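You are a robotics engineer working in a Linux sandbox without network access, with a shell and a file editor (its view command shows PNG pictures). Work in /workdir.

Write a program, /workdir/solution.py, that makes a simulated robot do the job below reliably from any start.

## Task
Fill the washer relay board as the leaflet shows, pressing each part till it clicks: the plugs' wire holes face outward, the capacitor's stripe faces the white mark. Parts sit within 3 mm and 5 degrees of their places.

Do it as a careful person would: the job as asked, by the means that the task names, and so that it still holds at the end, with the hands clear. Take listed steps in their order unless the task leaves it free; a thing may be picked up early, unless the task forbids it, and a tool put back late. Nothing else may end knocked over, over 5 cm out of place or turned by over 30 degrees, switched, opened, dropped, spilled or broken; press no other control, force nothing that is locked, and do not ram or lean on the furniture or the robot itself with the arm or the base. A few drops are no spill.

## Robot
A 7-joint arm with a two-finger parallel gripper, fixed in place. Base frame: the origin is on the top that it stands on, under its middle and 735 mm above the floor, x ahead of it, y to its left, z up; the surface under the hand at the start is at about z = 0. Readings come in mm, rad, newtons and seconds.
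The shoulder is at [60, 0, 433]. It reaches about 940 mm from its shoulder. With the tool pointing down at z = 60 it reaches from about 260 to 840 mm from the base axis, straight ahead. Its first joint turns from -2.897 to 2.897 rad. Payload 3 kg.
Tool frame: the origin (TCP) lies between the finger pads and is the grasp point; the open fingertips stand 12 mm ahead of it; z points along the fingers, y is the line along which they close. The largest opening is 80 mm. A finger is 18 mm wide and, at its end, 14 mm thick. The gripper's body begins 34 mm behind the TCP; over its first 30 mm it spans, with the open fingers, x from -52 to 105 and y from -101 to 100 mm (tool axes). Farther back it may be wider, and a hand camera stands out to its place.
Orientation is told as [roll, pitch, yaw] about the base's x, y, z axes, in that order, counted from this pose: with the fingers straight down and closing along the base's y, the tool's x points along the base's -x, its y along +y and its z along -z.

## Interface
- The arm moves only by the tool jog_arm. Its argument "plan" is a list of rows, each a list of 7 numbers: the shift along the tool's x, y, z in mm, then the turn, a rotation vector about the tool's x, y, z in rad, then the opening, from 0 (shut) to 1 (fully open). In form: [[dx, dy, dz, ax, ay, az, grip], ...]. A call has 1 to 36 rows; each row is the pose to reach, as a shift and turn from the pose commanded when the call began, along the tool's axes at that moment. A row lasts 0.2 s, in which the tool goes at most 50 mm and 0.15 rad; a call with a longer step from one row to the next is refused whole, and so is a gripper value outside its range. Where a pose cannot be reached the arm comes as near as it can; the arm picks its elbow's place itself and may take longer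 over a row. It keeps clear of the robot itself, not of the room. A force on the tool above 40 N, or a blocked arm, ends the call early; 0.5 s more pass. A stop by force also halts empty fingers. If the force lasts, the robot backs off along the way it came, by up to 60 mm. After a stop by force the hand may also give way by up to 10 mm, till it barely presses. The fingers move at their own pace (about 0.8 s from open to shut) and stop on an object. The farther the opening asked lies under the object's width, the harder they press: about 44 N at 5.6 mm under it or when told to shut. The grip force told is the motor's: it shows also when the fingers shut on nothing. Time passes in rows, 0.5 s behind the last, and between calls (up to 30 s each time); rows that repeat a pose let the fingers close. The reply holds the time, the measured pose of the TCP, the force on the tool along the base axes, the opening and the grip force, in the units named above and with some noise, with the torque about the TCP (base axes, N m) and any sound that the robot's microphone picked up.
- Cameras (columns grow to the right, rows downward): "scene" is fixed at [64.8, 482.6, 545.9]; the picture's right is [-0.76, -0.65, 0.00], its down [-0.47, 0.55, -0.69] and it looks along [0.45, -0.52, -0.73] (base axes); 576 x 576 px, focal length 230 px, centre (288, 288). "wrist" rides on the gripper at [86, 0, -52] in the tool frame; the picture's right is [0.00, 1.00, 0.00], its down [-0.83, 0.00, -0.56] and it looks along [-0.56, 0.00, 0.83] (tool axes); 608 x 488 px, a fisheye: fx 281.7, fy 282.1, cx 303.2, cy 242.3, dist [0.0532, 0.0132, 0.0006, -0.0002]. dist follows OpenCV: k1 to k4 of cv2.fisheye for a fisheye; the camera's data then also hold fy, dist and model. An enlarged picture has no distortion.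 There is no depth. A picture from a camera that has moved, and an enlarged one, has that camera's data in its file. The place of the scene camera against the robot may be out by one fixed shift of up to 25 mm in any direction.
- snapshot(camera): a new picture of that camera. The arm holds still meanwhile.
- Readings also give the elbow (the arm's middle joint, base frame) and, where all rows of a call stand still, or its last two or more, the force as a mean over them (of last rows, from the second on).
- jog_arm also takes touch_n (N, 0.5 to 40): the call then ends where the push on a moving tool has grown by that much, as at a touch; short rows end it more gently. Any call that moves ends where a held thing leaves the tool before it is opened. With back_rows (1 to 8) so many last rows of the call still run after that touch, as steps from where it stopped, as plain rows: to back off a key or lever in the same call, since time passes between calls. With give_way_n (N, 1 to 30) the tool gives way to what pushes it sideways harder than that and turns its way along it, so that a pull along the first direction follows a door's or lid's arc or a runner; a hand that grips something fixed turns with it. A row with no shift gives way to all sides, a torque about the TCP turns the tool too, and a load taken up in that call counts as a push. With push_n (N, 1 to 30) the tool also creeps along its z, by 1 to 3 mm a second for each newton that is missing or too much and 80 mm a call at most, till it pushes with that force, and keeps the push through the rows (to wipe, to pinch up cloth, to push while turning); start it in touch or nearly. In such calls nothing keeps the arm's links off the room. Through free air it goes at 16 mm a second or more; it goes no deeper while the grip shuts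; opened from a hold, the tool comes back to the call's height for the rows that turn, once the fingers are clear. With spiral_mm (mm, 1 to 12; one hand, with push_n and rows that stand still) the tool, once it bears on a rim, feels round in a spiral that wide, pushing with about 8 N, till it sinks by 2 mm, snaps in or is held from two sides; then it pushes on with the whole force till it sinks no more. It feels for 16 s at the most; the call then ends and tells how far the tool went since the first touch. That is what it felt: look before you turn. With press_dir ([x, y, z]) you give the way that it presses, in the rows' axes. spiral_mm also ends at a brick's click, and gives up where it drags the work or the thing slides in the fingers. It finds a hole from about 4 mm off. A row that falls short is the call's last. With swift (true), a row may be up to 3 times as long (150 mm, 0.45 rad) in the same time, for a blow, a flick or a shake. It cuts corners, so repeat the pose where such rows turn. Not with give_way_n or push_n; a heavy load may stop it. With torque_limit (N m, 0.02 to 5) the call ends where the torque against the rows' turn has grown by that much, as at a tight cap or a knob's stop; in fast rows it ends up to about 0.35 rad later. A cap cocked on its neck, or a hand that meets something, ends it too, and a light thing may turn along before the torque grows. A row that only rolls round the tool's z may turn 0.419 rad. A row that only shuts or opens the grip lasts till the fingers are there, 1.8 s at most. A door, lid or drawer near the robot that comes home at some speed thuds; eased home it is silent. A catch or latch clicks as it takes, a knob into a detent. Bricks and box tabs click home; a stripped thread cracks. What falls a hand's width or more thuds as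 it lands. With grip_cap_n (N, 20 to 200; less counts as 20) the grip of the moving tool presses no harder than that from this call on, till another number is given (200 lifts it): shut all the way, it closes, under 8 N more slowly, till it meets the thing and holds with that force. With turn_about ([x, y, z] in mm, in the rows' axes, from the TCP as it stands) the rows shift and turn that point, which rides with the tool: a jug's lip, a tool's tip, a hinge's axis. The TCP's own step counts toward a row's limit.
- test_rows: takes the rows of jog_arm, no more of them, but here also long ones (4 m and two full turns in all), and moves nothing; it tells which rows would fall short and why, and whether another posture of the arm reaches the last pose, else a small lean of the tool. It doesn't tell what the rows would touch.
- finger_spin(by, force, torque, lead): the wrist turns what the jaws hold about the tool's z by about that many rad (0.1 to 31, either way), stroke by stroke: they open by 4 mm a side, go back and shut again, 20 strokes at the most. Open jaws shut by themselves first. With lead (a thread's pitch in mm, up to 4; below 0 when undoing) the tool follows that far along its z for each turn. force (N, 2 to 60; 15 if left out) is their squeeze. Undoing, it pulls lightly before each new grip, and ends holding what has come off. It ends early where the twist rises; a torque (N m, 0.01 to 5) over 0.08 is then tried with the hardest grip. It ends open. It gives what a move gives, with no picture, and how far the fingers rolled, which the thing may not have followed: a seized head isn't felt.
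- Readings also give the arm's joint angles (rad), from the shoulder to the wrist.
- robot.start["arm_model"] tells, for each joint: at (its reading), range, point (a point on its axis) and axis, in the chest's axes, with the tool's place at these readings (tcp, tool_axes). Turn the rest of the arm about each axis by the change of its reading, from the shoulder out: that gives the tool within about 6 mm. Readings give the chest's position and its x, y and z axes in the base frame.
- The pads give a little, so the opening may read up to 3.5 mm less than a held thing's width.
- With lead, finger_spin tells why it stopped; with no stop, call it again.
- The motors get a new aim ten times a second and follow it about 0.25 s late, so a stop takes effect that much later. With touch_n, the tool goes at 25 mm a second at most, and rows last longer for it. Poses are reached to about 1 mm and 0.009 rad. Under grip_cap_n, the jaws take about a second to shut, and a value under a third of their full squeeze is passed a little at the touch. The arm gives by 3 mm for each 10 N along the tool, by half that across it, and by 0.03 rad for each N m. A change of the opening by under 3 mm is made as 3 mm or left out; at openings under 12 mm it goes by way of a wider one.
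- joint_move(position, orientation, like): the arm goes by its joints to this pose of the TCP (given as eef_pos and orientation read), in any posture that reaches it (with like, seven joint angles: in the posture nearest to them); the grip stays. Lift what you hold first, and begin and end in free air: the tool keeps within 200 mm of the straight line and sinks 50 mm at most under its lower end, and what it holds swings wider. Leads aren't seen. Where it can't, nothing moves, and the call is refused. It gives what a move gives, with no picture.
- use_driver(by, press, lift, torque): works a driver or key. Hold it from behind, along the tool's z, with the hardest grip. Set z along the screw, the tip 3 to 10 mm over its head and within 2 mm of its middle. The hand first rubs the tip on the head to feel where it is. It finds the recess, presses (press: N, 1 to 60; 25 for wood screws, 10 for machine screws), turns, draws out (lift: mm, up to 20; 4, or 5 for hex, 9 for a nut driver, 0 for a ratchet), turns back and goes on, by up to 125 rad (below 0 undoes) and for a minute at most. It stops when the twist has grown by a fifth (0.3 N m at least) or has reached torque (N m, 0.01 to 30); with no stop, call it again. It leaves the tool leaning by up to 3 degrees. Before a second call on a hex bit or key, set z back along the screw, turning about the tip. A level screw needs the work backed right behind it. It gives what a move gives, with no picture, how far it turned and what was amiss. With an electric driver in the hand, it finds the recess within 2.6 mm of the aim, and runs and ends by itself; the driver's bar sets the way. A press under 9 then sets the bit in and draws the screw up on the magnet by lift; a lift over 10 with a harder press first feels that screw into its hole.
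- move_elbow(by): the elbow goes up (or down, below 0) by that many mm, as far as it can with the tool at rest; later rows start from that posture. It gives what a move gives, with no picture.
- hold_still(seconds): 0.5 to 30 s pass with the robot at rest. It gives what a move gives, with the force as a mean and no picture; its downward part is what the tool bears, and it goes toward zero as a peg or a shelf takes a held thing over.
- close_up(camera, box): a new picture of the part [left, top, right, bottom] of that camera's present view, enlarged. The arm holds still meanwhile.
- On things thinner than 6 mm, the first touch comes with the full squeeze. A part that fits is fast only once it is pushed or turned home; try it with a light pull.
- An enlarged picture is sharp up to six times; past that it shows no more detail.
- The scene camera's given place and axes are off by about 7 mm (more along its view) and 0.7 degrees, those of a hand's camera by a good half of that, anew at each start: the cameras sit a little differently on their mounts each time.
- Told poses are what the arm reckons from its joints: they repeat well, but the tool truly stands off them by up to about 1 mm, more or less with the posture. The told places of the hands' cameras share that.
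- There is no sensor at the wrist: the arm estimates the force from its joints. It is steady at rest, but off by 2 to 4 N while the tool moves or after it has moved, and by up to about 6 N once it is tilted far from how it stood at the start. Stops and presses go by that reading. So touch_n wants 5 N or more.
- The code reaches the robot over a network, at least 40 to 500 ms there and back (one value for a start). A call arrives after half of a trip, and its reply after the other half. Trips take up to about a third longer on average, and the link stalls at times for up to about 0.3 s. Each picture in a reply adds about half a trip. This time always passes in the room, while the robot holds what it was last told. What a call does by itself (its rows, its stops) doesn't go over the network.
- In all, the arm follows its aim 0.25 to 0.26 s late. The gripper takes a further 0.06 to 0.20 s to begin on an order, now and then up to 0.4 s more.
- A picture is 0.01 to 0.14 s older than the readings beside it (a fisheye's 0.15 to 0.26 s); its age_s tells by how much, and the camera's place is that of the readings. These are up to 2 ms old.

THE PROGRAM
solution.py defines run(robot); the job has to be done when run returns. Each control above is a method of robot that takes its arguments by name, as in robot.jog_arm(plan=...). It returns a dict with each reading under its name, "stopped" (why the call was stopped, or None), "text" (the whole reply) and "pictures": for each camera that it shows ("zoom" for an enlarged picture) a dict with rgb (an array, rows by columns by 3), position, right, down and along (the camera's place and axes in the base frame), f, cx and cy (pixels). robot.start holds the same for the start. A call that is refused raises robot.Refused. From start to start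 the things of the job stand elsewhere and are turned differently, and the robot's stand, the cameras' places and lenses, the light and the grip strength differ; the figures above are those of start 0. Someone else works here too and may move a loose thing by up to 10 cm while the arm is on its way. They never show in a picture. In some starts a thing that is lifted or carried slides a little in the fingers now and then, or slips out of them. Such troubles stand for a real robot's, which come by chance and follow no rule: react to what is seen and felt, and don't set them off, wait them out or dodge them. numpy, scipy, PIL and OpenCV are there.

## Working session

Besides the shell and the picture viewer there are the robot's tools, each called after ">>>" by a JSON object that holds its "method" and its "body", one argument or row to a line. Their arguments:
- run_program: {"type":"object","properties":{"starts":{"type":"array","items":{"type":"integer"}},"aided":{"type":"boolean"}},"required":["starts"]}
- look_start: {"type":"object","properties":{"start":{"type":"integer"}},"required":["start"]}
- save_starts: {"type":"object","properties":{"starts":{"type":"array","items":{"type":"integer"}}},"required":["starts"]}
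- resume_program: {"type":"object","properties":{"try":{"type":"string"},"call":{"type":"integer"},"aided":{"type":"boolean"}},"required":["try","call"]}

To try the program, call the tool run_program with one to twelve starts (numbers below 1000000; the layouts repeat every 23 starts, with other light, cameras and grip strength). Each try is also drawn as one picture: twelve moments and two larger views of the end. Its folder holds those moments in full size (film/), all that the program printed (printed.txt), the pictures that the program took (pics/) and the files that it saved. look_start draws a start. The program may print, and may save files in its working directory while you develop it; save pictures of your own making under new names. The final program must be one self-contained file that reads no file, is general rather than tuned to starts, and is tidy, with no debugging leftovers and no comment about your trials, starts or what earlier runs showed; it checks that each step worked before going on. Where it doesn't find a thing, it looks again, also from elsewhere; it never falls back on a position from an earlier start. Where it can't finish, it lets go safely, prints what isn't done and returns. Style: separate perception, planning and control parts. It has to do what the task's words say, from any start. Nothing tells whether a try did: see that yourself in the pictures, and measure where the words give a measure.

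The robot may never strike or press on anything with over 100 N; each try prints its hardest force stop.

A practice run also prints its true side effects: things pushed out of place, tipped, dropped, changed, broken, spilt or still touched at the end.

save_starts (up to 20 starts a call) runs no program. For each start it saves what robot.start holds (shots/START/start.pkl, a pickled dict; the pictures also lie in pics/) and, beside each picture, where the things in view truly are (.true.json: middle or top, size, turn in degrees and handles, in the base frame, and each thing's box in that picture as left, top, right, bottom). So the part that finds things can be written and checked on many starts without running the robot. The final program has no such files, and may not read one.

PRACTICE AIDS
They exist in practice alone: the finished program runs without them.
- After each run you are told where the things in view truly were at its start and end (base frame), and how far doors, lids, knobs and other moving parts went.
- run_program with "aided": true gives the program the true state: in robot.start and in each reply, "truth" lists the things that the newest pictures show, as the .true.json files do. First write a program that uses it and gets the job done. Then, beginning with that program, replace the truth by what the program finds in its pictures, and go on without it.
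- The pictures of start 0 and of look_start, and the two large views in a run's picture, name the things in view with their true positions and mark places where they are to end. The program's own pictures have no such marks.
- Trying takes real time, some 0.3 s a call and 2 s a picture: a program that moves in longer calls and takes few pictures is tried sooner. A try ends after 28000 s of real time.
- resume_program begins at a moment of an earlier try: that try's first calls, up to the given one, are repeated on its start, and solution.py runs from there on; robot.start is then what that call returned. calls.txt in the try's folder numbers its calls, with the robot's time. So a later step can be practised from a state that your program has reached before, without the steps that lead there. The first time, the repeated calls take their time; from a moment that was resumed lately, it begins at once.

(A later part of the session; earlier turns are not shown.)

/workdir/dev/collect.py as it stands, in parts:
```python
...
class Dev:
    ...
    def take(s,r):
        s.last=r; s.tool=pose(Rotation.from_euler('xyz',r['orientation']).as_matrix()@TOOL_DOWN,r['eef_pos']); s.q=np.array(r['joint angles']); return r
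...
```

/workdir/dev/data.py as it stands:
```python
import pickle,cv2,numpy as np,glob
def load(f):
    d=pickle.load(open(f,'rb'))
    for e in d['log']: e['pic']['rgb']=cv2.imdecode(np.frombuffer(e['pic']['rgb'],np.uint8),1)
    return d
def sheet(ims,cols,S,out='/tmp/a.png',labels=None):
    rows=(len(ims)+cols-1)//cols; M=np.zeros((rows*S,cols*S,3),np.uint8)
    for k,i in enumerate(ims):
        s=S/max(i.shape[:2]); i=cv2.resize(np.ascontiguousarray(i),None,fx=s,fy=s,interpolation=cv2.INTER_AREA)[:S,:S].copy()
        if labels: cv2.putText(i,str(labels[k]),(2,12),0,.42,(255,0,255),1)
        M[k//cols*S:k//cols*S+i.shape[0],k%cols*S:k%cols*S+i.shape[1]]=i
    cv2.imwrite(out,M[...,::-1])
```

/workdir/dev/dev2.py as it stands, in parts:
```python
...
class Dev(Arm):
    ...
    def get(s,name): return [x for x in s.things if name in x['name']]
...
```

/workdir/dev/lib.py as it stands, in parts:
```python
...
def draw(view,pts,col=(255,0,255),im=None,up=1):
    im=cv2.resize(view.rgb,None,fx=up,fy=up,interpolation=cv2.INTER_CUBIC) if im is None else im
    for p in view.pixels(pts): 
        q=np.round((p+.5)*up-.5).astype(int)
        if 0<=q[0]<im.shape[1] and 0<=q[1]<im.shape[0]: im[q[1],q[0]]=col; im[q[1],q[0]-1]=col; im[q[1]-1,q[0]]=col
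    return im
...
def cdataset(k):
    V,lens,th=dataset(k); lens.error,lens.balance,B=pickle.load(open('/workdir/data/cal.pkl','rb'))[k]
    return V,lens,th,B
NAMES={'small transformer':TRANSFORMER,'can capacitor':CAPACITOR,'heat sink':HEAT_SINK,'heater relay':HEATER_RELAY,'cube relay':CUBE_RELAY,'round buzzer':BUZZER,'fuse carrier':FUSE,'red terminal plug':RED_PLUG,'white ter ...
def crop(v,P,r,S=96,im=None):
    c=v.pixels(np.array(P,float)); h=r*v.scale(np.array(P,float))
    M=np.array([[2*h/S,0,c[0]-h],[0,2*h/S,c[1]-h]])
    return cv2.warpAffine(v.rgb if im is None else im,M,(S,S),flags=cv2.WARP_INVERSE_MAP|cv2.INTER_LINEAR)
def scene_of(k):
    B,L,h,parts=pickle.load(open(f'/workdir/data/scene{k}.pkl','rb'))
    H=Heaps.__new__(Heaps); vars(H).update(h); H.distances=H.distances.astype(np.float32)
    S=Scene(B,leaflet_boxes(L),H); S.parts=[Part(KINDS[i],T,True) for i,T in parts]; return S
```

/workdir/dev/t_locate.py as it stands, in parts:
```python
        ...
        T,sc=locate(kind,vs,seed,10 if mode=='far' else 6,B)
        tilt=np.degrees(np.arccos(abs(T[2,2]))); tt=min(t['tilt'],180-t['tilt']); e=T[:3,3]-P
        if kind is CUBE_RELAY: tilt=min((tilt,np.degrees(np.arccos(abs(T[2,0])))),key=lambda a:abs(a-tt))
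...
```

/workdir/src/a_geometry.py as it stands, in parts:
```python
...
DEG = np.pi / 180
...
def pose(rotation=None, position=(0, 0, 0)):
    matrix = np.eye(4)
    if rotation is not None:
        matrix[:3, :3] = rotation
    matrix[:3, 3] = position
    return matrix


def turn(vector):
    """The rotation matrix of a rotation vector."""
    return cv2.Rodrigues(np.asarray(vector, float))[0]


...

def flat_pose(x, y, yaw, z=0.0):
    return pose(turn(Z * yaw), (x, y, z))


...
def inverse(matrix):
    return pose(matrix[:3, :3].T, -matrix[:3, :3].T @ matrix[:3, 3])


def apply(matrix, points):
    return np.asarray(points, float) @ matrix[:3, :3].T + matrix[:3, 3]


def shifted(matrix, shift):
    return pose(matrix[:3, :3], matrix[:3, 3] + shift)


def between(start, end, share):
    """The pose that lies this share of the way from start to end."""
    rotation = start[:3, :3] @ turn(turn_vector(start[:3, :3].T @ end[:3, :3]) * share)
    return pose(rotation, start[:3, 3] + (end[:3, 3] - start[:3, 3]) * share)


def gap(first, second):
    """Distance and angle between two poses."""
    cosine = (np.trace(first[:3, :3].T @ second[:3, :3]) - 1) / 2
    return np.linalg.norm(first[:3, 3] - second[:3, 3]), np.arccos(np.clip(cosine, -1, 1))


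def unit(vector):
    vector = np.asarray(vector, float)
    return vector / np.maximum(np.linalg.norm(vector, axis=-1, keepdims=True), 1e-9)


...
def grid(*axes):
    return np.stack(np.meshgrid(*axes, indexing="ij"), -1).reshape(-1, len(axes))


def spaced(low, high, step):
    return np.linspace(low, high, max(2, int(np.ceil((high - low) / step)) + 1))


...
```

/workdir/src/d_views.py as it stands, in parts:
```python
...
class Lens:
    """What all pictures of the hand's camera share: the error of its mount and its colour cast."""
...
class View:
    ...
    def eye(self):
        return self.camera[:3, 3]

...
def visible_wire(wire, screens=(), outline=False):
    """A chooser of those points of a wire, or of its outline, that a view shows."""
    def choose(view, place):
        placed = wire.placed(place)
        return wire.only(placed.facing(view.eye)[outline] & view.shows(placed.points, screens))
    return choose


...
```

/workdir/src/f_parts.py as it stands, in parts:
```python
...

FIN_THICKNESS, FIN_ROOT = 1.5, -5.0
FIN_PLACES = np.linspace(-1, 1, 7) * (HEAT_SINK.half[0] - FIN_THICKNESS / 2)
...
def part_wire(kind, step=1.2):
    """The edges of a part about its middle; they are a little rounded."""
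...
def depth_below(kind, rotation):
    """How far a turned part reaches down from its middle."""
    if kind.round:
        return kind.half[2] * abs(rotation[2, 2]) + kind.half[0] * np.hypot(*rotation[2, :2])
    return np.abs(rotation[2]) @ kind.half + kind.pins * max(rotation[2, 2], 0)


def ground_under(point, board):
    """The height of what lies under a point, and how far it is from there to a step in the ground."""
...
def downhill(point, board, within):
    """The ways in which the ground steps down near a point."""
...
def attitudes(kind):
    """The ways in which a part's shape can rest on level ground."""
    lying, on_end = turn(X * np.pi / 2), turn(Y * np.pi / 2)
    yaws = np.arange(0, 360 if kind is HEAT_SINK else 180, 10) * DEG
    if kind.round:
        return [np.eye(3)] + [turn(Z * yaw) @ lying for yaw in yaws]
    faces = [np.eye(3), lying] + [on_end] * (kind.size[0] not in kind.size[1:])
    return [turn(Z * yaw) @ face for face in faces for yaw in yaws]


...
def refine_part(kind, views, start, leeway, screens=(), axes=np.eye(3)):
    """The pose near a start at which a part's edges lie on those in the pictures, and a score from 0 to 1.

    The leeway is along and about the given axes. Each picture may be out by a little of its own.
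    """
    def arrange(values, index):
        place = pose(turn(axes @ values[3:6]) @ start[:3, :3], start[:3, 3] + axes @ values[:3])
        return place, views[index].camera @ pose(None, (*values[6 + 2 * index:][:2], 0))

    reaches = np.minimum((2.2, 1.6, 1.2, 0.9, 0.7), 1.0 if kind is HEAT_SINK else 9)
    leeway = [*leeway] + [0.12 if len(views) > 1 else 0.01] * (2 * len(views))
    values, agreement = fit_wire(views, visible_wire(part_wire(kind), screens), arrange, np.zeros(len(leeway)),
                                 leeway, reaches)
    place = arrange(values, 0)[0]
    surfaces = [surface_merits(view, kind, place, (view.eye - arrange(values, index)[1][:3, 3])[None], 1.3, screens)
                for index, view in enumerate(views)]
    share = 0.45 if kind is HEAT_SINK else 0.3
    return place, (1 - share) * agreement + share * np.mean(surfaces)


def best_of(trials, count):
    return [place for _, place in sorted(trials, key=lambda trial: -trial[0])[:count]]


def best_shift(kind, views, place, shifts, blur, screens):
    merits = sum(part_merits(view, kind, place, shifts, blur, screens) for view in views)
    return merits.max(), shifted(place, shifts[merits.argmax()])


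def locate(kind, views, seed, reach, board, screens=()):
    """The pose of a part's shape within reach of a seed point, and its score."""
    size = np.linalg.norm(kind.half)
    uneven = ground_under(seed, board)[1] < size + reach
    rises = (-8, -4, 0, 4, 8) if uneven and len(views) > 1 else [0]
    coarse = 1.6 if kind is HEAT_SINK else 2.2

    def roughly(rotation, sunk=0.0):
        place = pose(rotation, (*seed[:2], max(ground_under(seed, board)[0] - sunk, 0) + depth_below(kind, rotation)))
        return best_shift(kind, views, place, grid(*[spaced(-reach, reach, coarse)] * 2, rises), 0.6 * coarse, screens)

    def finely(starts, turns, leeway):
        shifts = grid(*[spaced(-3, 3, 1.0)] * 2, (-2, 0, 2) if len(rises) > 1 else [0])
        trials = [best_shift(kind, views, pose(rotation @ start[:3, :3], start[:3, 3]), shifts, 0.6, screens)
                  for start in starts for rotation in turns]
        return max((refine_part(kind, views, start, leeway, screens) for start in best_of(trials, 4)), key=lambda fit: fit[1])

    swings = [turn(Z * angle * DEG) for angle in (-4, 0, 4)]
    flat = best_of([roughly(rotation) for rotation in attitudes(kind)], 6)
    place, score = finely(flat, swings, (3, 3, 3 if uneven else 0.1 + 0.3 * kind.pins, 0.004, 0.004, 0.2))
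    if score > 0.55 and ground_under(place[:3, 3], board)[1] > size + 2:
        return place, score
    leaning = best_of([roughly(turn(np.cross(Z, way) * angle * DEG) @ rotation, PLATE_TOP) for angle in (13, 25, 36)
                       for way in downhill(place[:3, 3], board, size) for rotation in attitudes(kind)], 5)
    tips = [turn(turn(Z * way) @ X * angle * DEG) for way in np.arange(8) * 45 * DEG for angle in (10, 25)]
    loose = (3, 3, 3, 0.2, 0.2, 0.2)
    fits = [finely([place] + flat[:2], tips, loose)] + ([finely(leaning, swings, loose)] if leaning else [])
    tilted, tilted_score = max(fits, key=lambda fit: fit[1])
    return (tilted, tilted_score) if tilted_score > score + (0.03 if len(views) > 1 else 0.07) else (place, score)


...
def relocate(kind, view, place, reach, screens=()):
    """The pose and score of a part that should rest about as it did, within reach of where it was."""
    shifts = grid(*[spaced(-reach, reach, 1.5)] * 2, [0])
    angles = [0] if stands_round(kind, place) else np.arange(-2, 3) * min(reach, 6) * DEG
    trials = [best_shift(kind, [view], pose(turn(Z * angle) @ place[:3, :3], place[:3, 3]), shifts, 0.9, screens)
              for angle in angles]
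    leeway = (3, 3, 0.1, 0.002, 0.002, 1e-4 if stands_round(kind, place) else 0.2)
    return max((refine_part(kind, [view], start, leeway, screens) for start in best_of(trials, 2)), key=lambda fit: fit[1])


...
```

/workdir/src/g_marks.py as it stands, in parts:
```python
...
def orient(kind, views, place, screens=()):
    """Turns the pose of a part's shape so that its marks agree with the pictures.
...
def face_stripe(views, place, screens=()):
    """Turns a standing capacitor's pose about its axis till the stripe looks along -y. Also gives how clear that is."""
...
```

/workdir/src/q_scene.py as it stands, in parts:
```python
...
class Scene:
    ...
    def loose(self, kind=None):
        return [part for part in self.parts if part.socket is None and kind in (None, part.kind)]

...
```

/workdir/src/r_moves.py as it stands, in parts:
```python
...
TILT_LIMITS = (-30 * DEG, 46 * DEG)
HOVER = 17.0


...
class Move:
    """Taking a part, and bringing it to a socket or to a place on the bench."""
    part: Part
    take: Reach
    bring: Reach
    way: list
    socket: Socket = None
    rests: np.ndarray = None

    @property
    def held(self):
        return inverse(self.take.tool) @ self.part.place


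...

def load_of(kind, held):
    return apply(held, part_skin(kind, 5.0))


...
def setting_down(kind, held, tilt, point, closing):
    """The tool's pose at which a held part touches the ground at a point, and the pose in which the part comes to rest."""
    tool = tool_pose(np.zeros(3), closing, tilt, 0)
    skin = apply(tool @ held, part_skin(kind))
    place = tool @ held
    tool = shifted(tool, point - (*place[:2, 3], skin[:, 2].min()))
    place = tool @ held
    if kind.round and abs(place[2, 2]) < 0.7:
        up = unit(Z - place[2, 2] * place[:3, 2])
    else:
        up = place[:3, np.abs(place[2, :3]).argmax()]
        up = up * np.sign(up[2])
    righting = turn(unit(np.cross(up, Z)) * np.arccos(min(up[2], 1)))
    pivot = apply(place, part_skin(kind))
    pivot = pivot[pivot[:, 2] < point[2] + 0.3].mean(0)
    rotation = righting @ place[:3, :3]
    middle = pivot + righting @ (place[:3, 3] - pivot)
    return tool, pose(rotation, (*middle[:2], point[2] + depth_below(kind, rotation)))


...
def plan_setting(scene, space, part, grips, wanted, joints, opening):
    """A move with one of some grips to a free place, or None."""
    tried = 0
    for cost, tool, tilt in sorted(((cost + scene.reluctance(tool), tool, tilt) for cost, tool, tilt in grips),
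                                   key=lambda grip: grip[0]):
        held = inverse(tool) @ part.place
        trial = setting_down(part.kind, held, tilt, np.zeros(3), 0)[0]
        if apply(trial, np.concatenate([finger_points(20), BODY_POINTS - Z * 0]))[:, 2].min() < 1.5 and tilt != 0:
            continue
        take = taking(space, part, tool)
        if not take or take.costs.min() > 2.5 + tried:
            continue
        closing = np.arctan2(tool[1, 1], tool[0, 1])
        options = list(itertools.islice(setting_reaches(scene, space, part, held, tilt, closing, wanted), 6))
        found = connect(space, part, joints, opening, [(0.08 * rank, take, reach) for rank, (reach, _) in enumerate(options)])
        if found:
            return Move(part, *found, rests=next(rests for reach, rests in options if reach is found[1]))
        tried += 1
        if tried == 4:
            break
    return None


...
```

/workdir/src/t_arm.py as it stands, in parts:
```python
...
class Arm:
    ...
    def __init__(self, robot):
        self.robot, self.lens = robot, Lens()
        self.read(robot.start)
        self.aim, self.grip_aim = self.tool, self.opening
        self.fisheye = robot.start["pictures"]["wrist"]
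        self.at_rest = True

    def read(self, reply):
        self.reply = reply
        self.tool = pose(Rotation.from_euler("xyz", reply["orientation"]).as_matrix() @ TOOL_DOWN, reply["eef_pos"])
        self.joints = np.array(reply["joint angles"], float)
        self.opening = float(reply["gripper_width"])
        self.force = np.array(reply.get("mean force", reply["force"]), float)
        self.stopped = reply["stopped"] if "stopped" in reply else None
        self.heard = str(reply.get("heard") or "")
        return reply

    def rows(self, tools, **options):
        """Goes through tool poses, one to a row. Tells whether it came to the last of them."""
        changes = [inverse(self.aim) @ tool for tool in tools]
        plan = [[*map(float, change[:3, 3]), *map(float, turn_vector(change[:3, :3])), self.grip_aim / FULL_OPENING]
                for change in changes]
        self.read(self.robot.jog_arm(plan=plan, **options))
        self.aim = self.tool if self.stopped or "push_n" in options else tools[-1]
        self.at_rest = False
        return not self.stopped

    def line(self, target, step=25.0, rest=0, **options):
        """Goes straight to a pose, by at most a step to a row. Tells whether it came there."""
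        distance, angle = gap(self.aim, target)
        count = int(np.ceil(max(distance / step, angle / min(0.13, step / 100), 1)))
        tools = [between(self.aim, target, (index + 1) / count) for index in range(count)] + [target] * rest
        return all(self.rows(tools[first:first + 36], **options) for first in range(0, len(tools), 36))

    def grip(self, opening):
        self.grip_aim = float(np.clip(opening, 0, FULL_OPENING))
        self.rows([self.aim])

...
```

```bash
cd /workdir && grep -rhoE "(stopped in row|the commanded pose)[^\[]*" runs/00[4-8]*/printed.txt | sed -E 's/[0-9]+/N/g' | sort | uniq -c | sort -rn | cut -c1-420 | head; cat dev/exp1.py | head -70; ls runs/007_start22; cut -c1-250 runs/007_start22/printed.txt | tail -25
```

```text
      4 stopped in row N: the force on the tool changed by as much as was asked; the commanded pose now lies on the row's line, as far along as the tool got 
      4 stopped in row N', "the force on the tool changed by as much as was asked; the commanded pose now lies on the row's line, as far along as the tool got")]
      1 stopped in row N: the force on the tool passed its limit at N N (the readings are from after the stop); the commanded pose is now the measured one 
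      1 stopped in row N', 'the force on the tool passed its limit at N N (the readings are from after the stop); the commanded pose is now the measured one')]
SOCK=dict(T1=(-68,36),C1=(-20,38),HS=(24,38),K4=(73,38),K1=(-66,-2),K2=(-21,-2),K3=(24,-2),BZ=(72,-2),F=(-70,-42),R=(-24,-42),W=(20,-42),B=(69,-42))
def down(p,close_yaw,flip=False):
    return pose(turn(Z*(close_yaw-np.pi/2+(np.pi if flip else 0)))@TOOL_DOWN,p)
def pick(d,p,yaw,width,h):
    d.open=width+14; d.grip(width+14)
    T=d.travel([down((p[0],p[1],h+45),yaw,f) for f in (0,1)])
    d.line(T,hold=2)
    d.line(shifted(T,-Z*45),step=12,hold=1); d.grip(0); d.open=0
    d.zoom(d.tool[:3,3],30,'held'); d.line(shifted(T,Z*10),step=20,w=0); d.zoom(d.tool[:3,3],30,'held')
def over(d,name,z,off=(0,0),flips=(0,1),dyaw=0):
    P=apply(d.F,[SOCK[name][0]+off[0],SOCK[name][1]+off[1],z+30]); d.open=30
    T=d.travel([down(P,yaw_of(d.F)+dyaw,f) for f in flips]); d.open=0
    T=shifted(T,-Z*30); d.line(T,step=12,hold=3); d.zoom(T[:3,3]-Z*15,30,'hover'); return T
def run(robot):
    d=Dev(robot); d.begin(); d.space(); F=d.F
    # cube 1: centred, slow steps
    pick(d,(260,545),np.pi/2,19,9+20)
    T=over(d,'K1',27+20+3)
    for k in range(1,13):
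        r=d.line(shifted(T,-Z*k),hold=2); print(r['text'][-200:] if k==1 else '')
        if r['force'][2]>28: break
    d.zoom(T[:3,3]-Z*25,30,'in'); d.grip(28); d.line(shifted(T,Z*25),hold=1); d.zoom(T[:3,3]-Z*20,30,'done')
    # cube 2: off by 1.5 mm
    pick(d,(260,610),np.pi/2,19,9+20)
    T=over(d,'K2',27+20+3,off=(1.2,1.2))
    d.line(shifted(T,-Z*12),step=1,touch_n=8)
    r=d.take(robot.jog_arm(plan=[[0,0,0,0,0,0,0]]*4,push_n=28,spiral_mm=4)); d.show('spiral'); print(r['text'])
    d.zoom(T[:3,3]-Z*25,30,'in'); d.grip(28); d.line(shifted(T,Z*25),hold=1); d.zoom(T[:3,3]-Z*20,30,'done')
    # heater: turned round, one stroke
    pick(d,(260,95),0,28,9+20)
    T=over(d,'K4',27+20+3)
    r=d.line(shifted(T,-Z*18),step=2,touch_n=30); print(r['text'])
    d.zoom(T[:3,3]-Z*25,30,'in')
    d.line(shifted(d.tool,Z*3),step=1,hold=2);d.line(shifted(d.tool,Z*3),step=1,hold=2); d.zoom(T[:3,3]-Z*25,100,'pulled'); d.line(shifted(T,-Z*18),step=2,touch_n=12)
    d.grip(37); d.line(shifted(T,Z*25),hold=1); d.zoom(T[:3,3]-Z*20,30,'done')
    # heat sink: turned by 3 degrees, 0.8 mm off
    pick(d,(198,610),0,28,9+22)
    T=over(d,'HS',27+22+3,off=(0,.8),dyaw=3*DEG)
    r=d.line(shifted(T,-Z*18),step=2,touch_n=30); print(r['text'])
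    d.zoom(T[:3,3]-Z*25,30,'in')
    d.grip(37); d.line(shifted(T,Z*25),hold=1); d.zoom(T[:3,3]-Z*20,30,'done')
    d.space(); d.travel([viewing_pose(apply(F,[0,0,27]),a*DEG,70*DEG,260) for a in (0,90,180,270)]); d.zoom(apply(F,[0,0,27]),125,'board'); print(d.things)
    pickle.dump(dict(log=d.log,things=d.things),open('data.pkl','wb'))
calls.txt
film
film.png
pics
printed.txt
solution.py
jm t 2.3 [329.3, 200.1, 149.8] [0.0, 0.0, -0.002] F [0.2, 0.4, 0.6] w 80.0 0.0 q [-0.405, 0.288, 0.794, 2.808, -1.016, 0.241, 1.372] STOP None []
grip t 3.7 [330.1, 200.2, 149.6] [0.0, 0.002, -0.002] F [0.4, 0.9, 0.7] w 0.0 21.8 q [-0.405, 0.29, 0.792, 2.806, -1.014, 0.241, 1.368] STOP None []
go t 4.8 [330.2, 199.5, 59.5] [0.0, 0.0, -0.002] F [1.0, -0.2, -0.6] w 0.0 21.9 q [-0.112, 0.646, 0.428, 2.567, -1.672, 0.253, 1.915] STOP None []
go t 5.8 [324.9, 200.5, 26.2] [0.0, 0.0, -0.002] F [0.1, 0.4, 0.1] w 0.0 22.2 q [-0.093, 0.77, 0.405, 2.492, -1.833, 0.288, 2.051] STOP None []
go t 8.4 [311.0, 199.2, 26.0] [0.0, -0.004, -0.005] F [-0.7, 0.4, -1.3] w 0.0 22.1 q [-0.29, 0.841, 0.569, 2.532, -1.899, 0.438, 2.047] STOP stopped in row 10: the force on the tool changed by as much as was asked; the commanded pose now lies on the 
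   TRUTH {'name': 'relay fixture plate', 'centre': [224.0, 185.0, 13.0], 'size': [670.0, 160.0, 26.0], 'yaw': -91.0, 'tilt': 0, 'foot_top_z': [0.0, 26.0]}
   TRUTH {'name': 'washer relay board', 'centre': [224.0, 185.0, 22.0], 'size': [200.0, 120.0, 10.0], 'yaw': -91.0, 'tilt': 0, 'foot_top_z': [17.0, 27.0]}
go t 9.5 [335.4, 200.9, 24.4] [-0.002, -0.002, -0.004] F [-0.6, -0.2, 0.1] w 0.0 21.8 q [-0.286, 0.845, 0.557, 2.487, -1.822, 0.421, 1.953] STOP None []
go t 10.5 [329.6, 199.5, 80.0] [0.0, -0.004, -0.005] F [-0.4, 0.6, -1.2] w 0.0 22.0 q [-0.342, 0.639, 0.639, 2.623, -1.63, 0.365, 1.834] STOP None []
go t 11.7 [267.8, 253.5, 80.3] [-0.003, -0.002, -0.002] F [-0.1, 0.3, -1.0] w 59.7 0.0 q [-0.243, 0.702, 0.754, 2.644, -1.681, 0.464, 2.075] STOP None []
go t 14.2 [267.7, 253.5, 39.1] [-0.003, 0.0, -0.002] F [0.3, 0.6, 0.8] w 59.8 0.1 q [-0.443, 1.04, 0.845, 2.58, -1.89, 0.75, 2.073] STOP stopped in row 5: the force on the tool changed by as much as was asked; the commanded pose now lies on the row's
grip t 15.6 [267.5, 252.3, 39.3] [-0.003, 0.0, -0.004] F [0.2, 1.0, 0.8] w 0.0 21.8 q [-0.445, 1.038, 0.843, 2.581, -1.892, 0.749, 2.073] STOP None []
go t 17.8 [268.5, 253.7, 45.4] [-0.003, 0.0, -0.004] F [0.3, 1.0, -1.0] w 0.0 21.5 q [-0.452, 1.023, 0.86, 2.59, -1.869, 0.747, 2.065] STOP None []
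   TRUTH {'name': 'relay fixture plate', 'centre': [224.0, 185.0, 13.0], 'size': [670.0, 160.0, 26.0], 'yaw': -91.0, 'tilt': 0, 'foot_top_z': [0.0, 26.0]}
   TRUTH {'name': 'washer relay board', 'centre': [224.0, 185.0, 22.0], 'size': [200.0, 120.0, 10.0], 'yaw': -91.0, 'tilt': 0, 'foot_top_z': [17.0, 27.0]}
go t 20.0 [268.2, 253.6, 39.2] [-0.003, 0.0, -0.002] F [0.3, -0.3, 0.2] w 0.0 22.1 q [-0.442, 1.038, 0.843, 2.578, -1.888, 0.747, 2.073] STOP stopped in row 6: the force on the tool changed by as much as was asked; the commanded pose now lies on the 
grip t 21.4 [268.3, 252.8, 39.5] [-0.002, 0.0, -0.004] F [0.3, 0.5, -1.1] w 60.4 0.1 q [-0.443, 1.037, 0.843, 2.58, -1.89, 0.745, 2.073] STOP None []
go t 22.5 [267.8, 252.3, 119.3] [-0.002, 0.0, -0.002] F [0.4, -0.3, -0.8] w 60.4 0.0 q [-0.62, 0.82, 1.094, 2.728, -1.62, 0.71, 1.943] STOP None []
```

```bash
cd /workdir && grep -l spiral runs/*/printed.txt; grep -n -A14 "^spiral" runs/009_start113/printed.txt runs/009_start114/printed.txt runs/01*/printed.txt 2>/dev/null | cut -c1-420 | head -40; ls runs | tail -8
```

```text
runs/012_start110/printed.txt
runs/012_start110/printed.txt:45:spiral 52.0 [227.1, 405.4, 41.3] [0.004, -0.007, 0.003] F [0.1, 0.7, -0.8] w 18.5 30.3 stopped in row 4: it sank and bears again, or is held from two sides;  [('the tool went since the first touch', [-2.4, -0.2, -5.0]), ('heard', 'snap')]
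runs/012_start110/printed.txt-46-t: 52.0
runs/012_start110/printed.txt-47-eef_pos: [227.1, 405.4, 41.3]
runs/012_start110/printed.txt-48-orientation: [0.004, -0.007, 0.003]
runs/012_start110/printed.txt-49-force: [0.1, 0.7, -0.8]
runs/012_start110/printed.txt-50-mean force: [-1.48, -0.5, 10.2]
runs/012_start110/printed.txt-51-torque: [0.0, 0.06, -0.23]
runs/012_start110/printed.txt-52-gripper_width: 18.5
runs/012_start110/printed.txt-53-grasp_force: 30.3
runs/012_start110/printed.txt-54-joint angles: [1.215, 0.667, -0.012, 2.456, 0.096, 0.012, 1.107]
runs/012_start110/printed.txt-55-elbow: [152.1, 244.0, 630.0]
runs/012_start110/printed.txt-56-joints allow a turn about the tool's z of: [1.745, -5.76]
runs/012_start110/printed.txt-57-the tool went since the first touch: [-2.4, -0.2, -5.0]
runs/012_start110/printed.txt-58-chest position: [-0.1, 0.1, 432.9]
runs/012_start110/printed.txt-59-chest axes: [[1.0, 0.0, 0.0], [0.0, 1.0, 0.0], [0.0, 0.0, 1.0]]
011_start109
011_start110
011_start111
011_start112
011_start113
012_start110
013_start100
014_start100
```

```bash
cd /workdir && sed -n '8,36p;43,44p;60,70p' runs/012_start110/printed.txt | cut -c1-250; grep -n "stopped" runs/012_start110/printed.txt | cut -c1-400 | sed -n 1,8p
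```

```text
line 17.5 [227.3, 451.0, 48.2] [0.002, -0.004, 0.003] F [-0.2, -0.7, 0.6] w 18.5 30.4  []
2, 0.12, 1.15]
elbow: [144.1, 249.9, 626.0]
joints allow a turn about the tool's z of: [1.745, -5.76]
chest position: [-0.1, 0.1, 432.9]
chest axes: [[1.0, 0.0, 0.0], [0.0, 1.0, 0.0], [0.0, 0.0, 1.0]]
line 18.6 [228.7, 450.4, 48.3] [0.002, -0.004, 0.003] F [-0.7, -0.4, 0.7] w 18.5 29.8  []

line 19.8 [228.0, 451.4, 47.0] [-0.003, 0.005, -0.005] F [-0.7, -0.4, 1.0] w 18.5 29.8  []

line 21.0 [227.8, 451.5, 46.0] [0.002, -0.003, 0.004] F [-0.5, -0.2, 1.0] w 18.5 29.6  []

line 22.2 [227.9, 451.1, 45.5] [-0.002, 0.002, -0.002] F [-0.1, -0.2, 1.2] w 18.5 30.0  []

line 23.3 [228.6, 450.4, 43.9] [0.0, 0.002, -0.002] F [-0.1, 0.2, 1.1] w 18.5 29.8  []

line 24.5 [227.9, 450.9, 43.1] [0.0, 0.0, -0.002] F [1.5, 0.5, 2.5] w 18.5 29.8  []

line 25.7 [227.9, 451.0, 43.1] [-0.002, -0.002, 0.007] F [0.3, -0.1, 4.3] w 18.5 30.1  []

line 26.9 [227.9, 451.1, 43.0] [-0.002, -0.002, 0.0] F [-0.1, -1.9, 9.1] w 18.5 30.2  []

line 28.0 [227.9, 451.3, 42.8] [-0.002, -0.002, 0.0] F [-0.9, -4.7, 17.2] w 18.5 29.7  []

line 29.2 [228.0, 451.4, 42.0] [0.005, -0.002, 0.002] F [-2.7, -5.6, 24.4] w 18.5 30.3  [('heard', 'snap')]

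line 30.4 [228.0, 451.5, 41.8] [0.005, 0.002, -0.004] F [-2.5, -8.3, 34.4] w 18.5 29.6  []

grip 32.5 [227.9, 451.3, 41.9] [0.005, 0.0, -0.002] F [-0.6, 0.2, 0.7] w 28.3 0.0  []
line 45.6 [228.4, 405.1, 49.3] [-0.002, 0.002, -0.002] F [-1.5, -0.5, 1.0] w 18.5 30.1  []
line 48.0 [229.3, 405.7, 46.2] [0.002, -0.004, 0.004] F [-0.9, 0.1, 1.1] w 18.5 29.8 stopped in row 8: the force on the tool changed by as much as was aske []
heard: snap
stopped in row 4: it sank and bears again, or is held from two sides; the commanded pose is now the measured one
grip 53.0 [227.1, 405.3, 41.1] [0.004, -0.007, 0.003] F [-0.6, -0.5, 0.3] w 28.3 0.0  []
line 54.2 [229.5, 404.7, 75.1] [0.0, 0.0, 0.003] F [-0.7, -1.2, -0.4] w 28.3 0.0  []
grip 55.5 [229.4, 404.7, 75.0] [0.0, 0.0, 0.003] F [-1.0, -1.2, -0.5] w 42.4 0.0  []
NO WAY 0 [260.  95.  74.]
Traceback (most recent call last):
44:line 48.0 [229.3, 405.7, 46.2] [0.002, -0.004, 0.004] F [-0.9, 0.1, 1.1] w 18.5 29.8 stopped in row 8: the force on the tool changed by as much as was aske []
45:spiral 52.0 [227.1, 405.4, 41.3] [0.004, -0.007, 0.003] F [0.1, 0.7, -0.8] w 18.5 30.3 stopped in row 4: it sank and bears again, or is held from two sides;  [('the tool went since the first touch', [-2.4, -0.2, -5.0]), ('heard', 'snap')]
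61:stopped in row 4: it sank and bears again, or is held from two sides; the commanded pose is now the measured one
```

```bash
cd /workdir
python3 - <<'E'
import re
def sub(f,a,b):
    s=open(f).read(); assert a in s,(f,a); open(f,'w').write(s.replace(a,b,1))
sub('src/a_geometry.py','''def flat_pose(''','''def turn_between(start, end):
    """The shortest rotation that takes one unit vector to another."""
    axis = np.cross(start, end)
    return turn(unit(axis) * np.arctan2(np.linalg.norm(axis), start @ end))


def flat_pose(''')
sub('src/t_arm.py','''        self.aim = self.tool if self.stopped or "push_n" in options else tools[-1]
''','''        if "row's line" in (self.stopped or ""):
            passed = [between(*row, share) for row in zip([self.aim, *tools], tools) for share in np.linspace(0, 1, 13)]
            self.aim = min(passed, key=lambda tool: gap(tool, self.tool)[0])
        else:
            self.aim = self.tool if self.stopped or "push_n" in options else tools[-1]
''')
sub('src/t_arm.py','''        self.heard = str(reply.get("heard") or "")
''','''        self.clicks += any(sound in str(reply.get("heard")) for sound in ("snap", "click"))
''')
sub('src/t_arm.py','''        self.robot, self.lens = robot, Lens()
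''','''        self.robot, self.lens, self.clicks = robot, Lens(), 0
''')
sub('src/t_arm.py','''    def grip(self, opening):
''','''    def rise(self, height, **options):
        return self.line(shifted(self.aim, Z * height), step=12, **options)

    def relax(self):
        """Stops pushing against whatever the tool bears on."""
        self.rows([self.tool])

    def grip(self, opening):
''')
sub('src/r_moves.py','''    if kind.round and abs(place[2, 2]) < 0.7:
        up = unit(Z - place[2, 2] * place[:3, 2])
    else:
        up = place[:3, np.abs(place[2, :3]).argmax()]
        up = up * np.sign(up[2])
    righting = turn(unit(np.cross(up, Z)) * np.arccos(min(up[2], 1)))
''','''    righting = turn_between(nearest_face(kind, place, Z), Z)
''')
sub('src/r_moves.py','''def load_of(''','''def nearest_face(kind, place, way):
    """The normal of that face of a placed part which looks most nearly along a way."""
    shares = way @ place[:3, :3]
    if kind.round and abs(shares[2]) < 0.7:
        return unit(way - shares[2] * place[:3, 2])
    axis = np.abs(shares).argmax()
    return place[:3, axis] * np.sign(shares[axis])


def squeezed(kind, held):
    """How a part lies in the tool's frame once the pads have centred it and turned a face their way."""
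    return pose(turn_between(nearest_face(kind, held, Y), Y) @ held[:3, :3], held[:3, 3] * (1, 0, 1))


def load_of(''')
sub('src/r_moves.py','BODY_POINTS - Z * 0','BODY_POINTS')
sub('src/r_moves.py','''HOVER = 17.0
''','')
sub('src/r_moves.py','''    socket: Socket = None
    rests: np.ndarray = None

    @property
    def held(self):
        return inverse(self.take.tool) @ self.part.place
''','''    socket: Socket = None
    rests: np.ndarray = None

    def __post_init__(self):
        self.held = inverse(self.take.tool) @ self.part.place
''')
# attitudes by class
sub('src/f_parts.py','''    """The ways in which a part's shape can rest on level ground."""
    lying, on_end = turn(X * np.pi / 2), turn(Y * np.pi / 2)
    yaws = np.arange(0, 360 if kind is HEAT_SINK else 180, 10) * DEG
    if kind.round:
        return [np.eye(3)] + [turn(Z * yaw) @ lying for yaw in yaws]
    faces = [np.eye(3), lying] + [on_end] * (kind.size[0] not in kind.size[1:])
    return [turn(Z * yaw) @ face for face in faces for yaw in yaws]
''','''    """For each face on which a part's shape can rest, its rotations on level ground."""
    lying, on_end, on_top = turn(X * np.pi / 2), turn(Y * np.pi / 2), turn(X * np.pi)
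    yaws = np.arange(0, 360 if kind is HEAT_SINK else 180, 10) * DEG
    if kind.round:
        return [[np.eye(3)], [turn(Z * yaw) @ lying for yaw in yaws]]
    faces = [np.eye(3), lying] + [on_end] * (kind.size[0] not in kind.size[1:]) + [on_top] * (kind is HEAT_SINK)
    return [[turn(Z * yaw) @ face for yaw in yaws] for face in faces]
''')
sub('src/f_parts.py','''    def finely(starts, turns, leeway):''','''    def finely(starts, turns, leeway, count=4):''')
sub('src/f_parts.py','''        return max((refine_part(kind, views, start, leeway, screens) for start in best_of(trials, 4)), key=lambda fit: fit[1])

    swings = [turn(Z * angle * DEG) for angle in (-4, 0, 4)]
    flat = best_of([roughly(rotation) for rotation in attitudes(kind)], 6)
    place, score = finely(flat, swings, (3, 3, 3 if uneven else 0.1 + 0.3 * kind.pins, 0.004, 0.004, 0.2))
''','''        return best_fit(refine_part(kind, views, start, leeway, screens) for start in best_of(trials, count))

    swings = [turn(Z * angle * DEG) for angle in (-4, 0, 4)]
    flat = [best_of([roughly(rotation) for rotation in face], 3) for face in attitudes(kind)]
    resting = (3, 3, 3 if uneven else 0.1 + 0.3 * kind.pins, 0.004, 0.004, 0.2)
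    place, score = best_fit(finely(starts, swings, resting, 2) for starts in flat)
''')
sub('src/f_parts.py','''for rotation in attitudes(kind)], 5)''','''for rotation in sum(attitudes(kind), [])], 5)''')
sub('src/f_parts.py','''    fits = [finely([place] + flat[:2], tips, loose)] + ([finely(leaning, swings, loose)] if leaning else [])
    tilted, tilted_score = max(fits, key=lambda fit: fit[1])
''','''    tilted, tilted_score = best_fit([finely([place] + [starts[0] for starts in flat], tips, loose)]
                                    + ([finely(leaning, swings, loose)] if leaning else []))
''')
sub('src/f_parts.py','''    return max((refine_part(kind, [view], start, leeway, screens) for start in best_of(trials, 2)), key=lambda fit: fit[1])
''','''    return best_fit(refine_part(kind, [view], start, leeway, screens) for start in best_of(trials, 2))
''')
sub('src/f_parts.py','''def best_shift(''','''def best_fit(fits):
    return max(fits, key=lambda fit: fit[1])


def best_shift(''')
E
cat >> src/g_marks.py <<'E'


def read_part(kind, views, seed, board, screens):
    """A part's pose near a seed point, its score, and whether the pictures leave no doubt which way round it lies."""
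    place, score = locate(kind, views[-3:], seed, 7, board, screens)
    if score < LEAST_SCORE:
        return place, score, False
    place, top, front = orient(kind, views, place, screens)
    if kind is WHITE_PLUG and len(views) > 1:
        place, score = refine_part(kind, views[-3:], place, (1, 1, 0.6, 0.004, 0.004, 0.05), screens)
    if kind is CAPACITOR and place[2, 2] > 0.9:
        place, front = face_stripe(views, place, screens)
    return place, score, len(views) > 1 and top > 0.3 and (front > 0.3 or place[2, 2] < 0.9)
E
sed -i 's/^FIN_THICKNESS, FIN_ROOT = 1.5, -5.0/LEAST_SCORE = 0.47\nFIN_THICKNESS, FIN_ROOT = 1.5, -5.0/' src/f_parts.py
export OMP_NUM_THREADS=1 OPENBLAS_NUM_THREADS=1; (time python3 dev/t_locate.py near 0 2 4 6 8 10 12 14 16 18 20 22 > /tmp/n1.txt 2>&1 &  python3 dev/t_locate.py near 1 3 5 7 9 11 13 15 17 19 21 > /tmp/n2.txt 2>&1; wait); cat /tmp/n1.txt /tmp/n2.txt
```

```text
0 12 7.0
4 heat sink err [-3.8  1.  -5.9] tilt 90 57 score 0.48 BAD
18 heat sink err [ 0.6 -0.3  0. ] tilt 0 0 score 0.5 
small transformer [0.62 0.66 0.93 0.96]
can capacitor [0.61 0.64 0.76 0.83]
heat sink [0.48 0.52 0.74 0.81]
heater relay [0.71 0.81 0.89 0.95]
cube relay [0.6  0.75 0.85 0.93]
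round buzzer [0.68 0.71 0.84 0.87]
fuse carrier [0.72 0.76 0.9  0.93]
red terminal plug [0.59 0.69 0.86 0.94]
white terminal plug [0.59 0.69 0.78 0.83]
blue terminal plug [0.75 0.8  0.91 0.95]
1 12 12.1
11 heat sink err [-1.5  4.5 -5. ] tilt 90 0 score 0.4 BAD
13 round buzzer err [ 0.4 -0.5 -1. ] tilt 83 0 score 0.6 BAD
small transformer [0.68 0.72 0.89 0.93]
can capacitor [0.59 0.64 0.74 0.85]
heat sink [0.4  0.62 0.72 0.83]
heater relay [0.74 0.75 0.83 0.92]
cube relay [0.57 0.68 0.85 0.91]
round buzzer [0.6  0.68 0.78 0.88]
fuse carrier [0.7  0.72 0.86 0.93]
red terminal plug [0.7  0.7  0.79 0.88]
white terminal plug [0.73 0.74 0.79 0.92]
blue terminal plug [0.63 0.66 0.8  0.91]
real	1m31.685s
user	1m30.667s
sys	0m0.307s
```

```bash
cd /workdir && export OMP_NUM_THREADS=1 OPENBLAS_NUM_THREADS=1; cat > /tmp/t.py <<'E'
exec(open('/workdir/dev/lib.py').read())
ims=[]
for k,n in ((4,'heat sink'),(11,'heat sink'),(13,'round buzzer'),(18,'heat sink')):
    V,lens,th,B=cdataset(k); t=[t for t in th if t['name']==n][0]; P=np.array(t['centre'],float); kind=NAMES[n]
    vs=V['near:'+n]; T,sc=locate(kind,vs,P,6,B); print(k,t,len(vs),sc,T[:3,3]-P, ground_under(P,B))
    if kind is BUZZER:
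        print([refine_part(kind,vs,pose(None,P),(3,3,3,.004,.004,.2))[1]],[refine_part(kind,[v],pose(None,P),(3,3,.3,.004,.004,.2))[1] for v in vs])
    ims+=[crop(v,P,28,280,draw(v,apply(T,visible_wire(part_wire(kind))(v,T).points))) for v in vs]
sheet(ims,4,280)
E
python3 /tmp/t.py
```

```text
4 {'name': 'heat sink', 'centre': [164.0, 233.0, 14.0], 'size': [28.0, 16.0, 26.0], 'yaw': 24.0, 'tilt': 57, 'foot_top_z': [0.0, 27.0]} 2 0.3986051175294321 [-1.157  2.477 -4.555] (0.0, np.float64(12.668811778911959))
11 {'name': 'heat sink', 'centre': [198.0, 110.0, 22.0], 'size': [28.0, 16.0, 26.0], 'yaw': 0.0, 'tilt': 0, 'foot_top_z': [9.0, 35.0]} 1 0.7336142399196132 [-0.529 -0.09   0.   ] (9.0, np.float64(47.25977269114236))
13 {'name': 'round buzzer', 'centre': [356.0, 195.0, 8.0], 'size': [16.0, 16.0, 16.0], 'yaw': 162.0, 'tilt': 0, 'foot_top_z': [0.0, 16.0]} 2 0.6103292551410009 [ 0.213 -0.471 -1.185] (0.0, np.float64(45.94407227934772))
[np.float64(0.6178692624318647)] [np.float64(0.8196818874205258), np.float64(0.8446526329453278)]
18 {'name': 'heat sink', 'centre': [198.0, 610.0, 22.0], 'size': [28.0, 16.0, 26.0], 'yaw': 0.0, 'tilt': 0, 'foot_top_z': [9.0, 35.0]} 2 0.502571872623528 [ 0.634 -0.325  0.025] (9.0, np.float64(47.38383462626959))
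```

View /tmp/a.png

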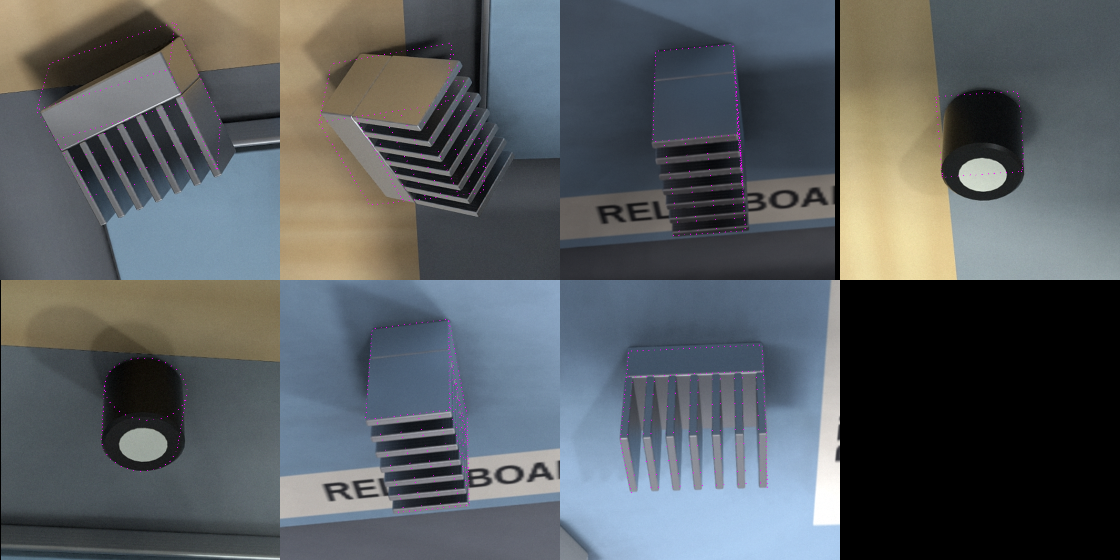

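```bash
cd /workdir && export OMP_NUM_THREADS=1 OPENBLAS_NUM_THREADS=1; cat > dev/ed.py <<'E'
def sub(f,a,b):
    f='/workdir/src/'+f if '/' not in f else f
    s=open(f).read(); assert a in s,(f,a); open(f,'w').write(s.replace(a,b,1))
E
python3 - <<'E'
exec(open('dev/ed.py').read())
sub('f_parts.py','[0.12 if len(views) > 1 else 0.01]','[0.3 if len(views) > 1 else 0.01]')
sub('f_parts.py','''def locate(kind, views, seed, reach, board, screens=()):
    """The pose of a part's shape within reach of a seed point, and its score."""
''','''def locate(kind, views, seed, reach, board, screens=(), effort=1):
    """The pose of a part's shape within reach of a seed point, and its score. More effort follows up more guesses."""
''')
sub('f_parts.py','for start in best_of(trials, count))','for start in best_of(trials, count * effort))')
sub('f_parts.py','for rotation in face], 3) for face','for rotation in face], 3 * effort) for face')
sub('f_parts.py','''    leaning = best_of([roughly(turn(np.cross(Z, way) * angle * DEG) @ rotation, PLATE_TOP) for angle in (13, 25, 36)
                       for way in downhill(place[:3, 3], board, size) for rotation in sum(attitudes(kind), [])], 5)
''','''    ways = downhill(place[:3, 3], board, size) if effort == 1 else [turn(Z * way) @ X for way in np.arange(8) * 45 * DEG]
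    leaning = best_of([roughly(turn(np.cross(Z, way) * angle * DEG) @ rotation, PLATE_TOP) for angle in (13, 25, 36)
                       for way in ways for rotation in sum(attitudes(kind), [])], 5 * effort)
''')
sub('g_marks.py','''    if score < LEAST_SCORE:
''','''    if score < GOOD_SCORE and len(views) > 1:
        place, score = best_fit([(place, score), locate(kind, views[-2:], seed, 7, board, screens, effort=5)])
    if score < LEAST_SCORE:
''')
sub('g_marks.py','''    return place, score, len(views) > 1 and top > 0.3 and (front > 0.3 or place[2, 2] < 0.9)
''','''    enough = len(views) > (1 if score > GOOD_SCORE else 2)
    return place, score, enough and top > 0.3 and (front > 0.3 or place[2, 2] < 0.9)
''')
sub('f_parts.py','LEAST_SCORE = 0.47','LEAST_SCORE, GOOD_SCORE = 0.47, 0.57')
sub('dev/t_locate.py',"        tilt=np.degrees(np.arccos(abs(T[2,2])));","        if sc<.57 and mode=='near':\n            t1=time.time(); T2,s2=locate(kind,vs,seed,7,B,effort=5); print(k,t['name'],'again',round(sc,2),round(s2,2),round(time.time()-t1)); T,sc=best_fit([(T,sc),(T2,s2)])\n        tilt=np.degrees(np.arccos(abs(T[2,2])));")
E
python3 dev/t_locate.py near 0 2 4 6 8 10 12 14 16 18 20 22 > /tmp/n1.txt 2>&1 &  python3 dev/t_locate.py near 1 3 5 7 9 11 13 15 17 19 21 > /tmp/n2.txt 2>&1; wait; cat /tmp/n1.txt /tmp/n2.txt
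```

```text
0 12 7.7
4 heat sink again 0.48 0.43 10
4 heat sink err [-3.8  1.  -5.9] tilt 90 57 score 0.48 BAD
12 white terminal plug again 0.55 0.56 1
18 heat sink again 0.52 0.52 21
18 heat sink err [ 0.6 -0.3  0. ] tilt 0 0 score 0.52 
small transformer [0.8  0.86 0.93 0.97]
can capacitor [0.61 0.65 0.78 0.84]
heat sink [0.48 0.53 0.75 0.82]
heater relay [0.78 0.86 0.91 0.95]
cube relay [0.62 0.81 0.86 0.93]
round buzzer [0.71 0.74 0.85 0.88]
fuse carrier [0.81 0.84 0.9  0.94]
red terminal plug [0.71 0.77 0.88 0.94]
white terminal plug [0.56 0.74 0.8  0.88]
blue terminal plug [0.78 0.84 0.92 0.95]
1 12 14.0
11 heat sink again 0.4 0.74 1
small transformer [0.74 0.76 0.91 0.93]
can capacitor [0.67 0.67 0.76 0.85]
heat sink [0.64 0.68 0.73 0.85]
heater relay [0.76 0.8  0.89 0.93]
cube relay [0.74 0.78 0.87 0.93]
round buzzer [0.67 0.67 0.78 0.88]
fuse carrier [0.79 0.81 0.91 0.94]
red terminal plug [0.8  0.8  0.86 0.9 ]
white terminal plug [0.74 0.75 0.82 0.92]
blue terminal plug [0.77 0.78 0.9  0.94]
```

```bash
cd /workdir && export OMP_NUM_THREADS=1 OPENBLAS_NUM_THREADS=1; cat > /tmp/t.py <<'E'
exec(open('/workdir/dev/lib.py').read())
V,lens,th,B=cdataset(4); n='heat sink'; t=[t for t in th if t['name']==n][0]; P=np.array(t['centre'],float); kind=NAMES[n]; vs=V['near:'+n]
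T0=scene_of(4).loose(HEAT_SINK)[0].place; print(T0, refine_part(kind,vs,T0,(3,3,3,.2,.2,.2))[1], apply(inverse(B),P), np.degrees(np.arccos(T0[2,2])))
print(best_shift(kind,vs,T0,np.zeros((1,3)),1.0,())[0],[best_shift(kind,vs,pose(turn(np.array(a)*DEG)@T0[:3,:3],T0[:3,3]),grid(*[spaced(-6,6,1.6)]*2,(-6,-2,2,6)),1.0,())[0].round(2) for a in ((0,0,0),(5,0,0),(0,5,0),(0,0,5),(5,5,5))])
T,sc=locate(kind,vs,P,6,B); print(sc,best_shift(kind,vs,T,np.zeros((1,3)),1.0,())[0])
print(downhill(T[:3,3],B,20),ground_under(P,B),depth_below(kind,T0[:3,:3]))
E
python3 /tmp/t.py
```

```text
[[  0.908  -0.138   0.396 162.82 ]
 [  0.419   0.318  -0.85  232.671]
 [ -0.008   0.938   0.347   9.744]
 [  0.      0.      0.      1.   ]] 0.5724614152502315 [-347.669  -66.615   14.   ] 69.71493999680388
1.756352370226034 [np.float64(1.76), np.float64(1.55), np.float64(1.67), np.float64(1.52), np.float64(1.35)]
0.39554988044434247 1.7137213952054542
[array([ 0.001,  1.   , -0.   ]), array([-1.   ,  0.001, -0.   ])] (0.0, np.float64(12.668811778911959)) 12.128730267427898
```

```bash
cd /workdir && export OMP_NUM_THREADS=1 OPENBLAS_NUM_THREADS=1; python3 - <<'E'
exec(open('dev/ed.py').read())
sub('f_parts.py','''    ways = downhill(place[:3, 3], board, size) if effort == 1 else [turn(Z * way) @ X for way in np.arange(8) * 45 * DEG]
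    leaning = best_of([roughly(turn(np.cross(Z, way) * angle * DEG) @ rotation, PLATE_TOP) for angle in (13, 25, 36)
                       for way in ways for rotation in sum(attitudes(kind), [])], 5 * effort)
''','''    hinges = [np.cross(Z, way) for way in downhill(place[:3, 3], board, size)]
    leaning = []
    for rotation in sum(attitudes(kind), []):
        edges = [edge * sign for edge in rotation.T for sign in (1, -1) if abs(edge[2]) < 0.5 and effort > 1]
        leaning += [roughly(turn(hinge * angle * DEG) @ rotation, PLATE_TOP) for hinge in hinges + edges for angle in (13, 25, 36)]
    leaning = best_of(leaning, 5 * effort)
''')
E
ONLY=heat\ sink python3 dev/t_locate.py near 4 4 4 18 11
```

```text
4 heat sink again 0.48 0.85 8
4 1 10.7
4 heat sink again 0.43 0.84 8
4 1 11.0
4 heat sink again 0.44 0.84 8
4 1 10.5
18 heat sink again 0.51 0.52 12
18 heat sink err [ 0.6 -0.4  0. ] tilt 0 0 score 0.52 
small transformer [0. 0. 0. 0.]
can capacitor [0. 0. 0. 0.]
heat sink [0.52 0.56 0.72 0.82]
heater relay [0. 0. 0. 0.]
cube relay [0. 0. 0. 0.]
round buzzer [0. 0. 0. 0.]
fuse carrier [0. 0. 0. 0.]
red terminal plug [0. 0. 0. 0.]
white terminal plug [0. 0. 0. 0.]
blue terminal plug [0. 0. 0. 0.]
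```

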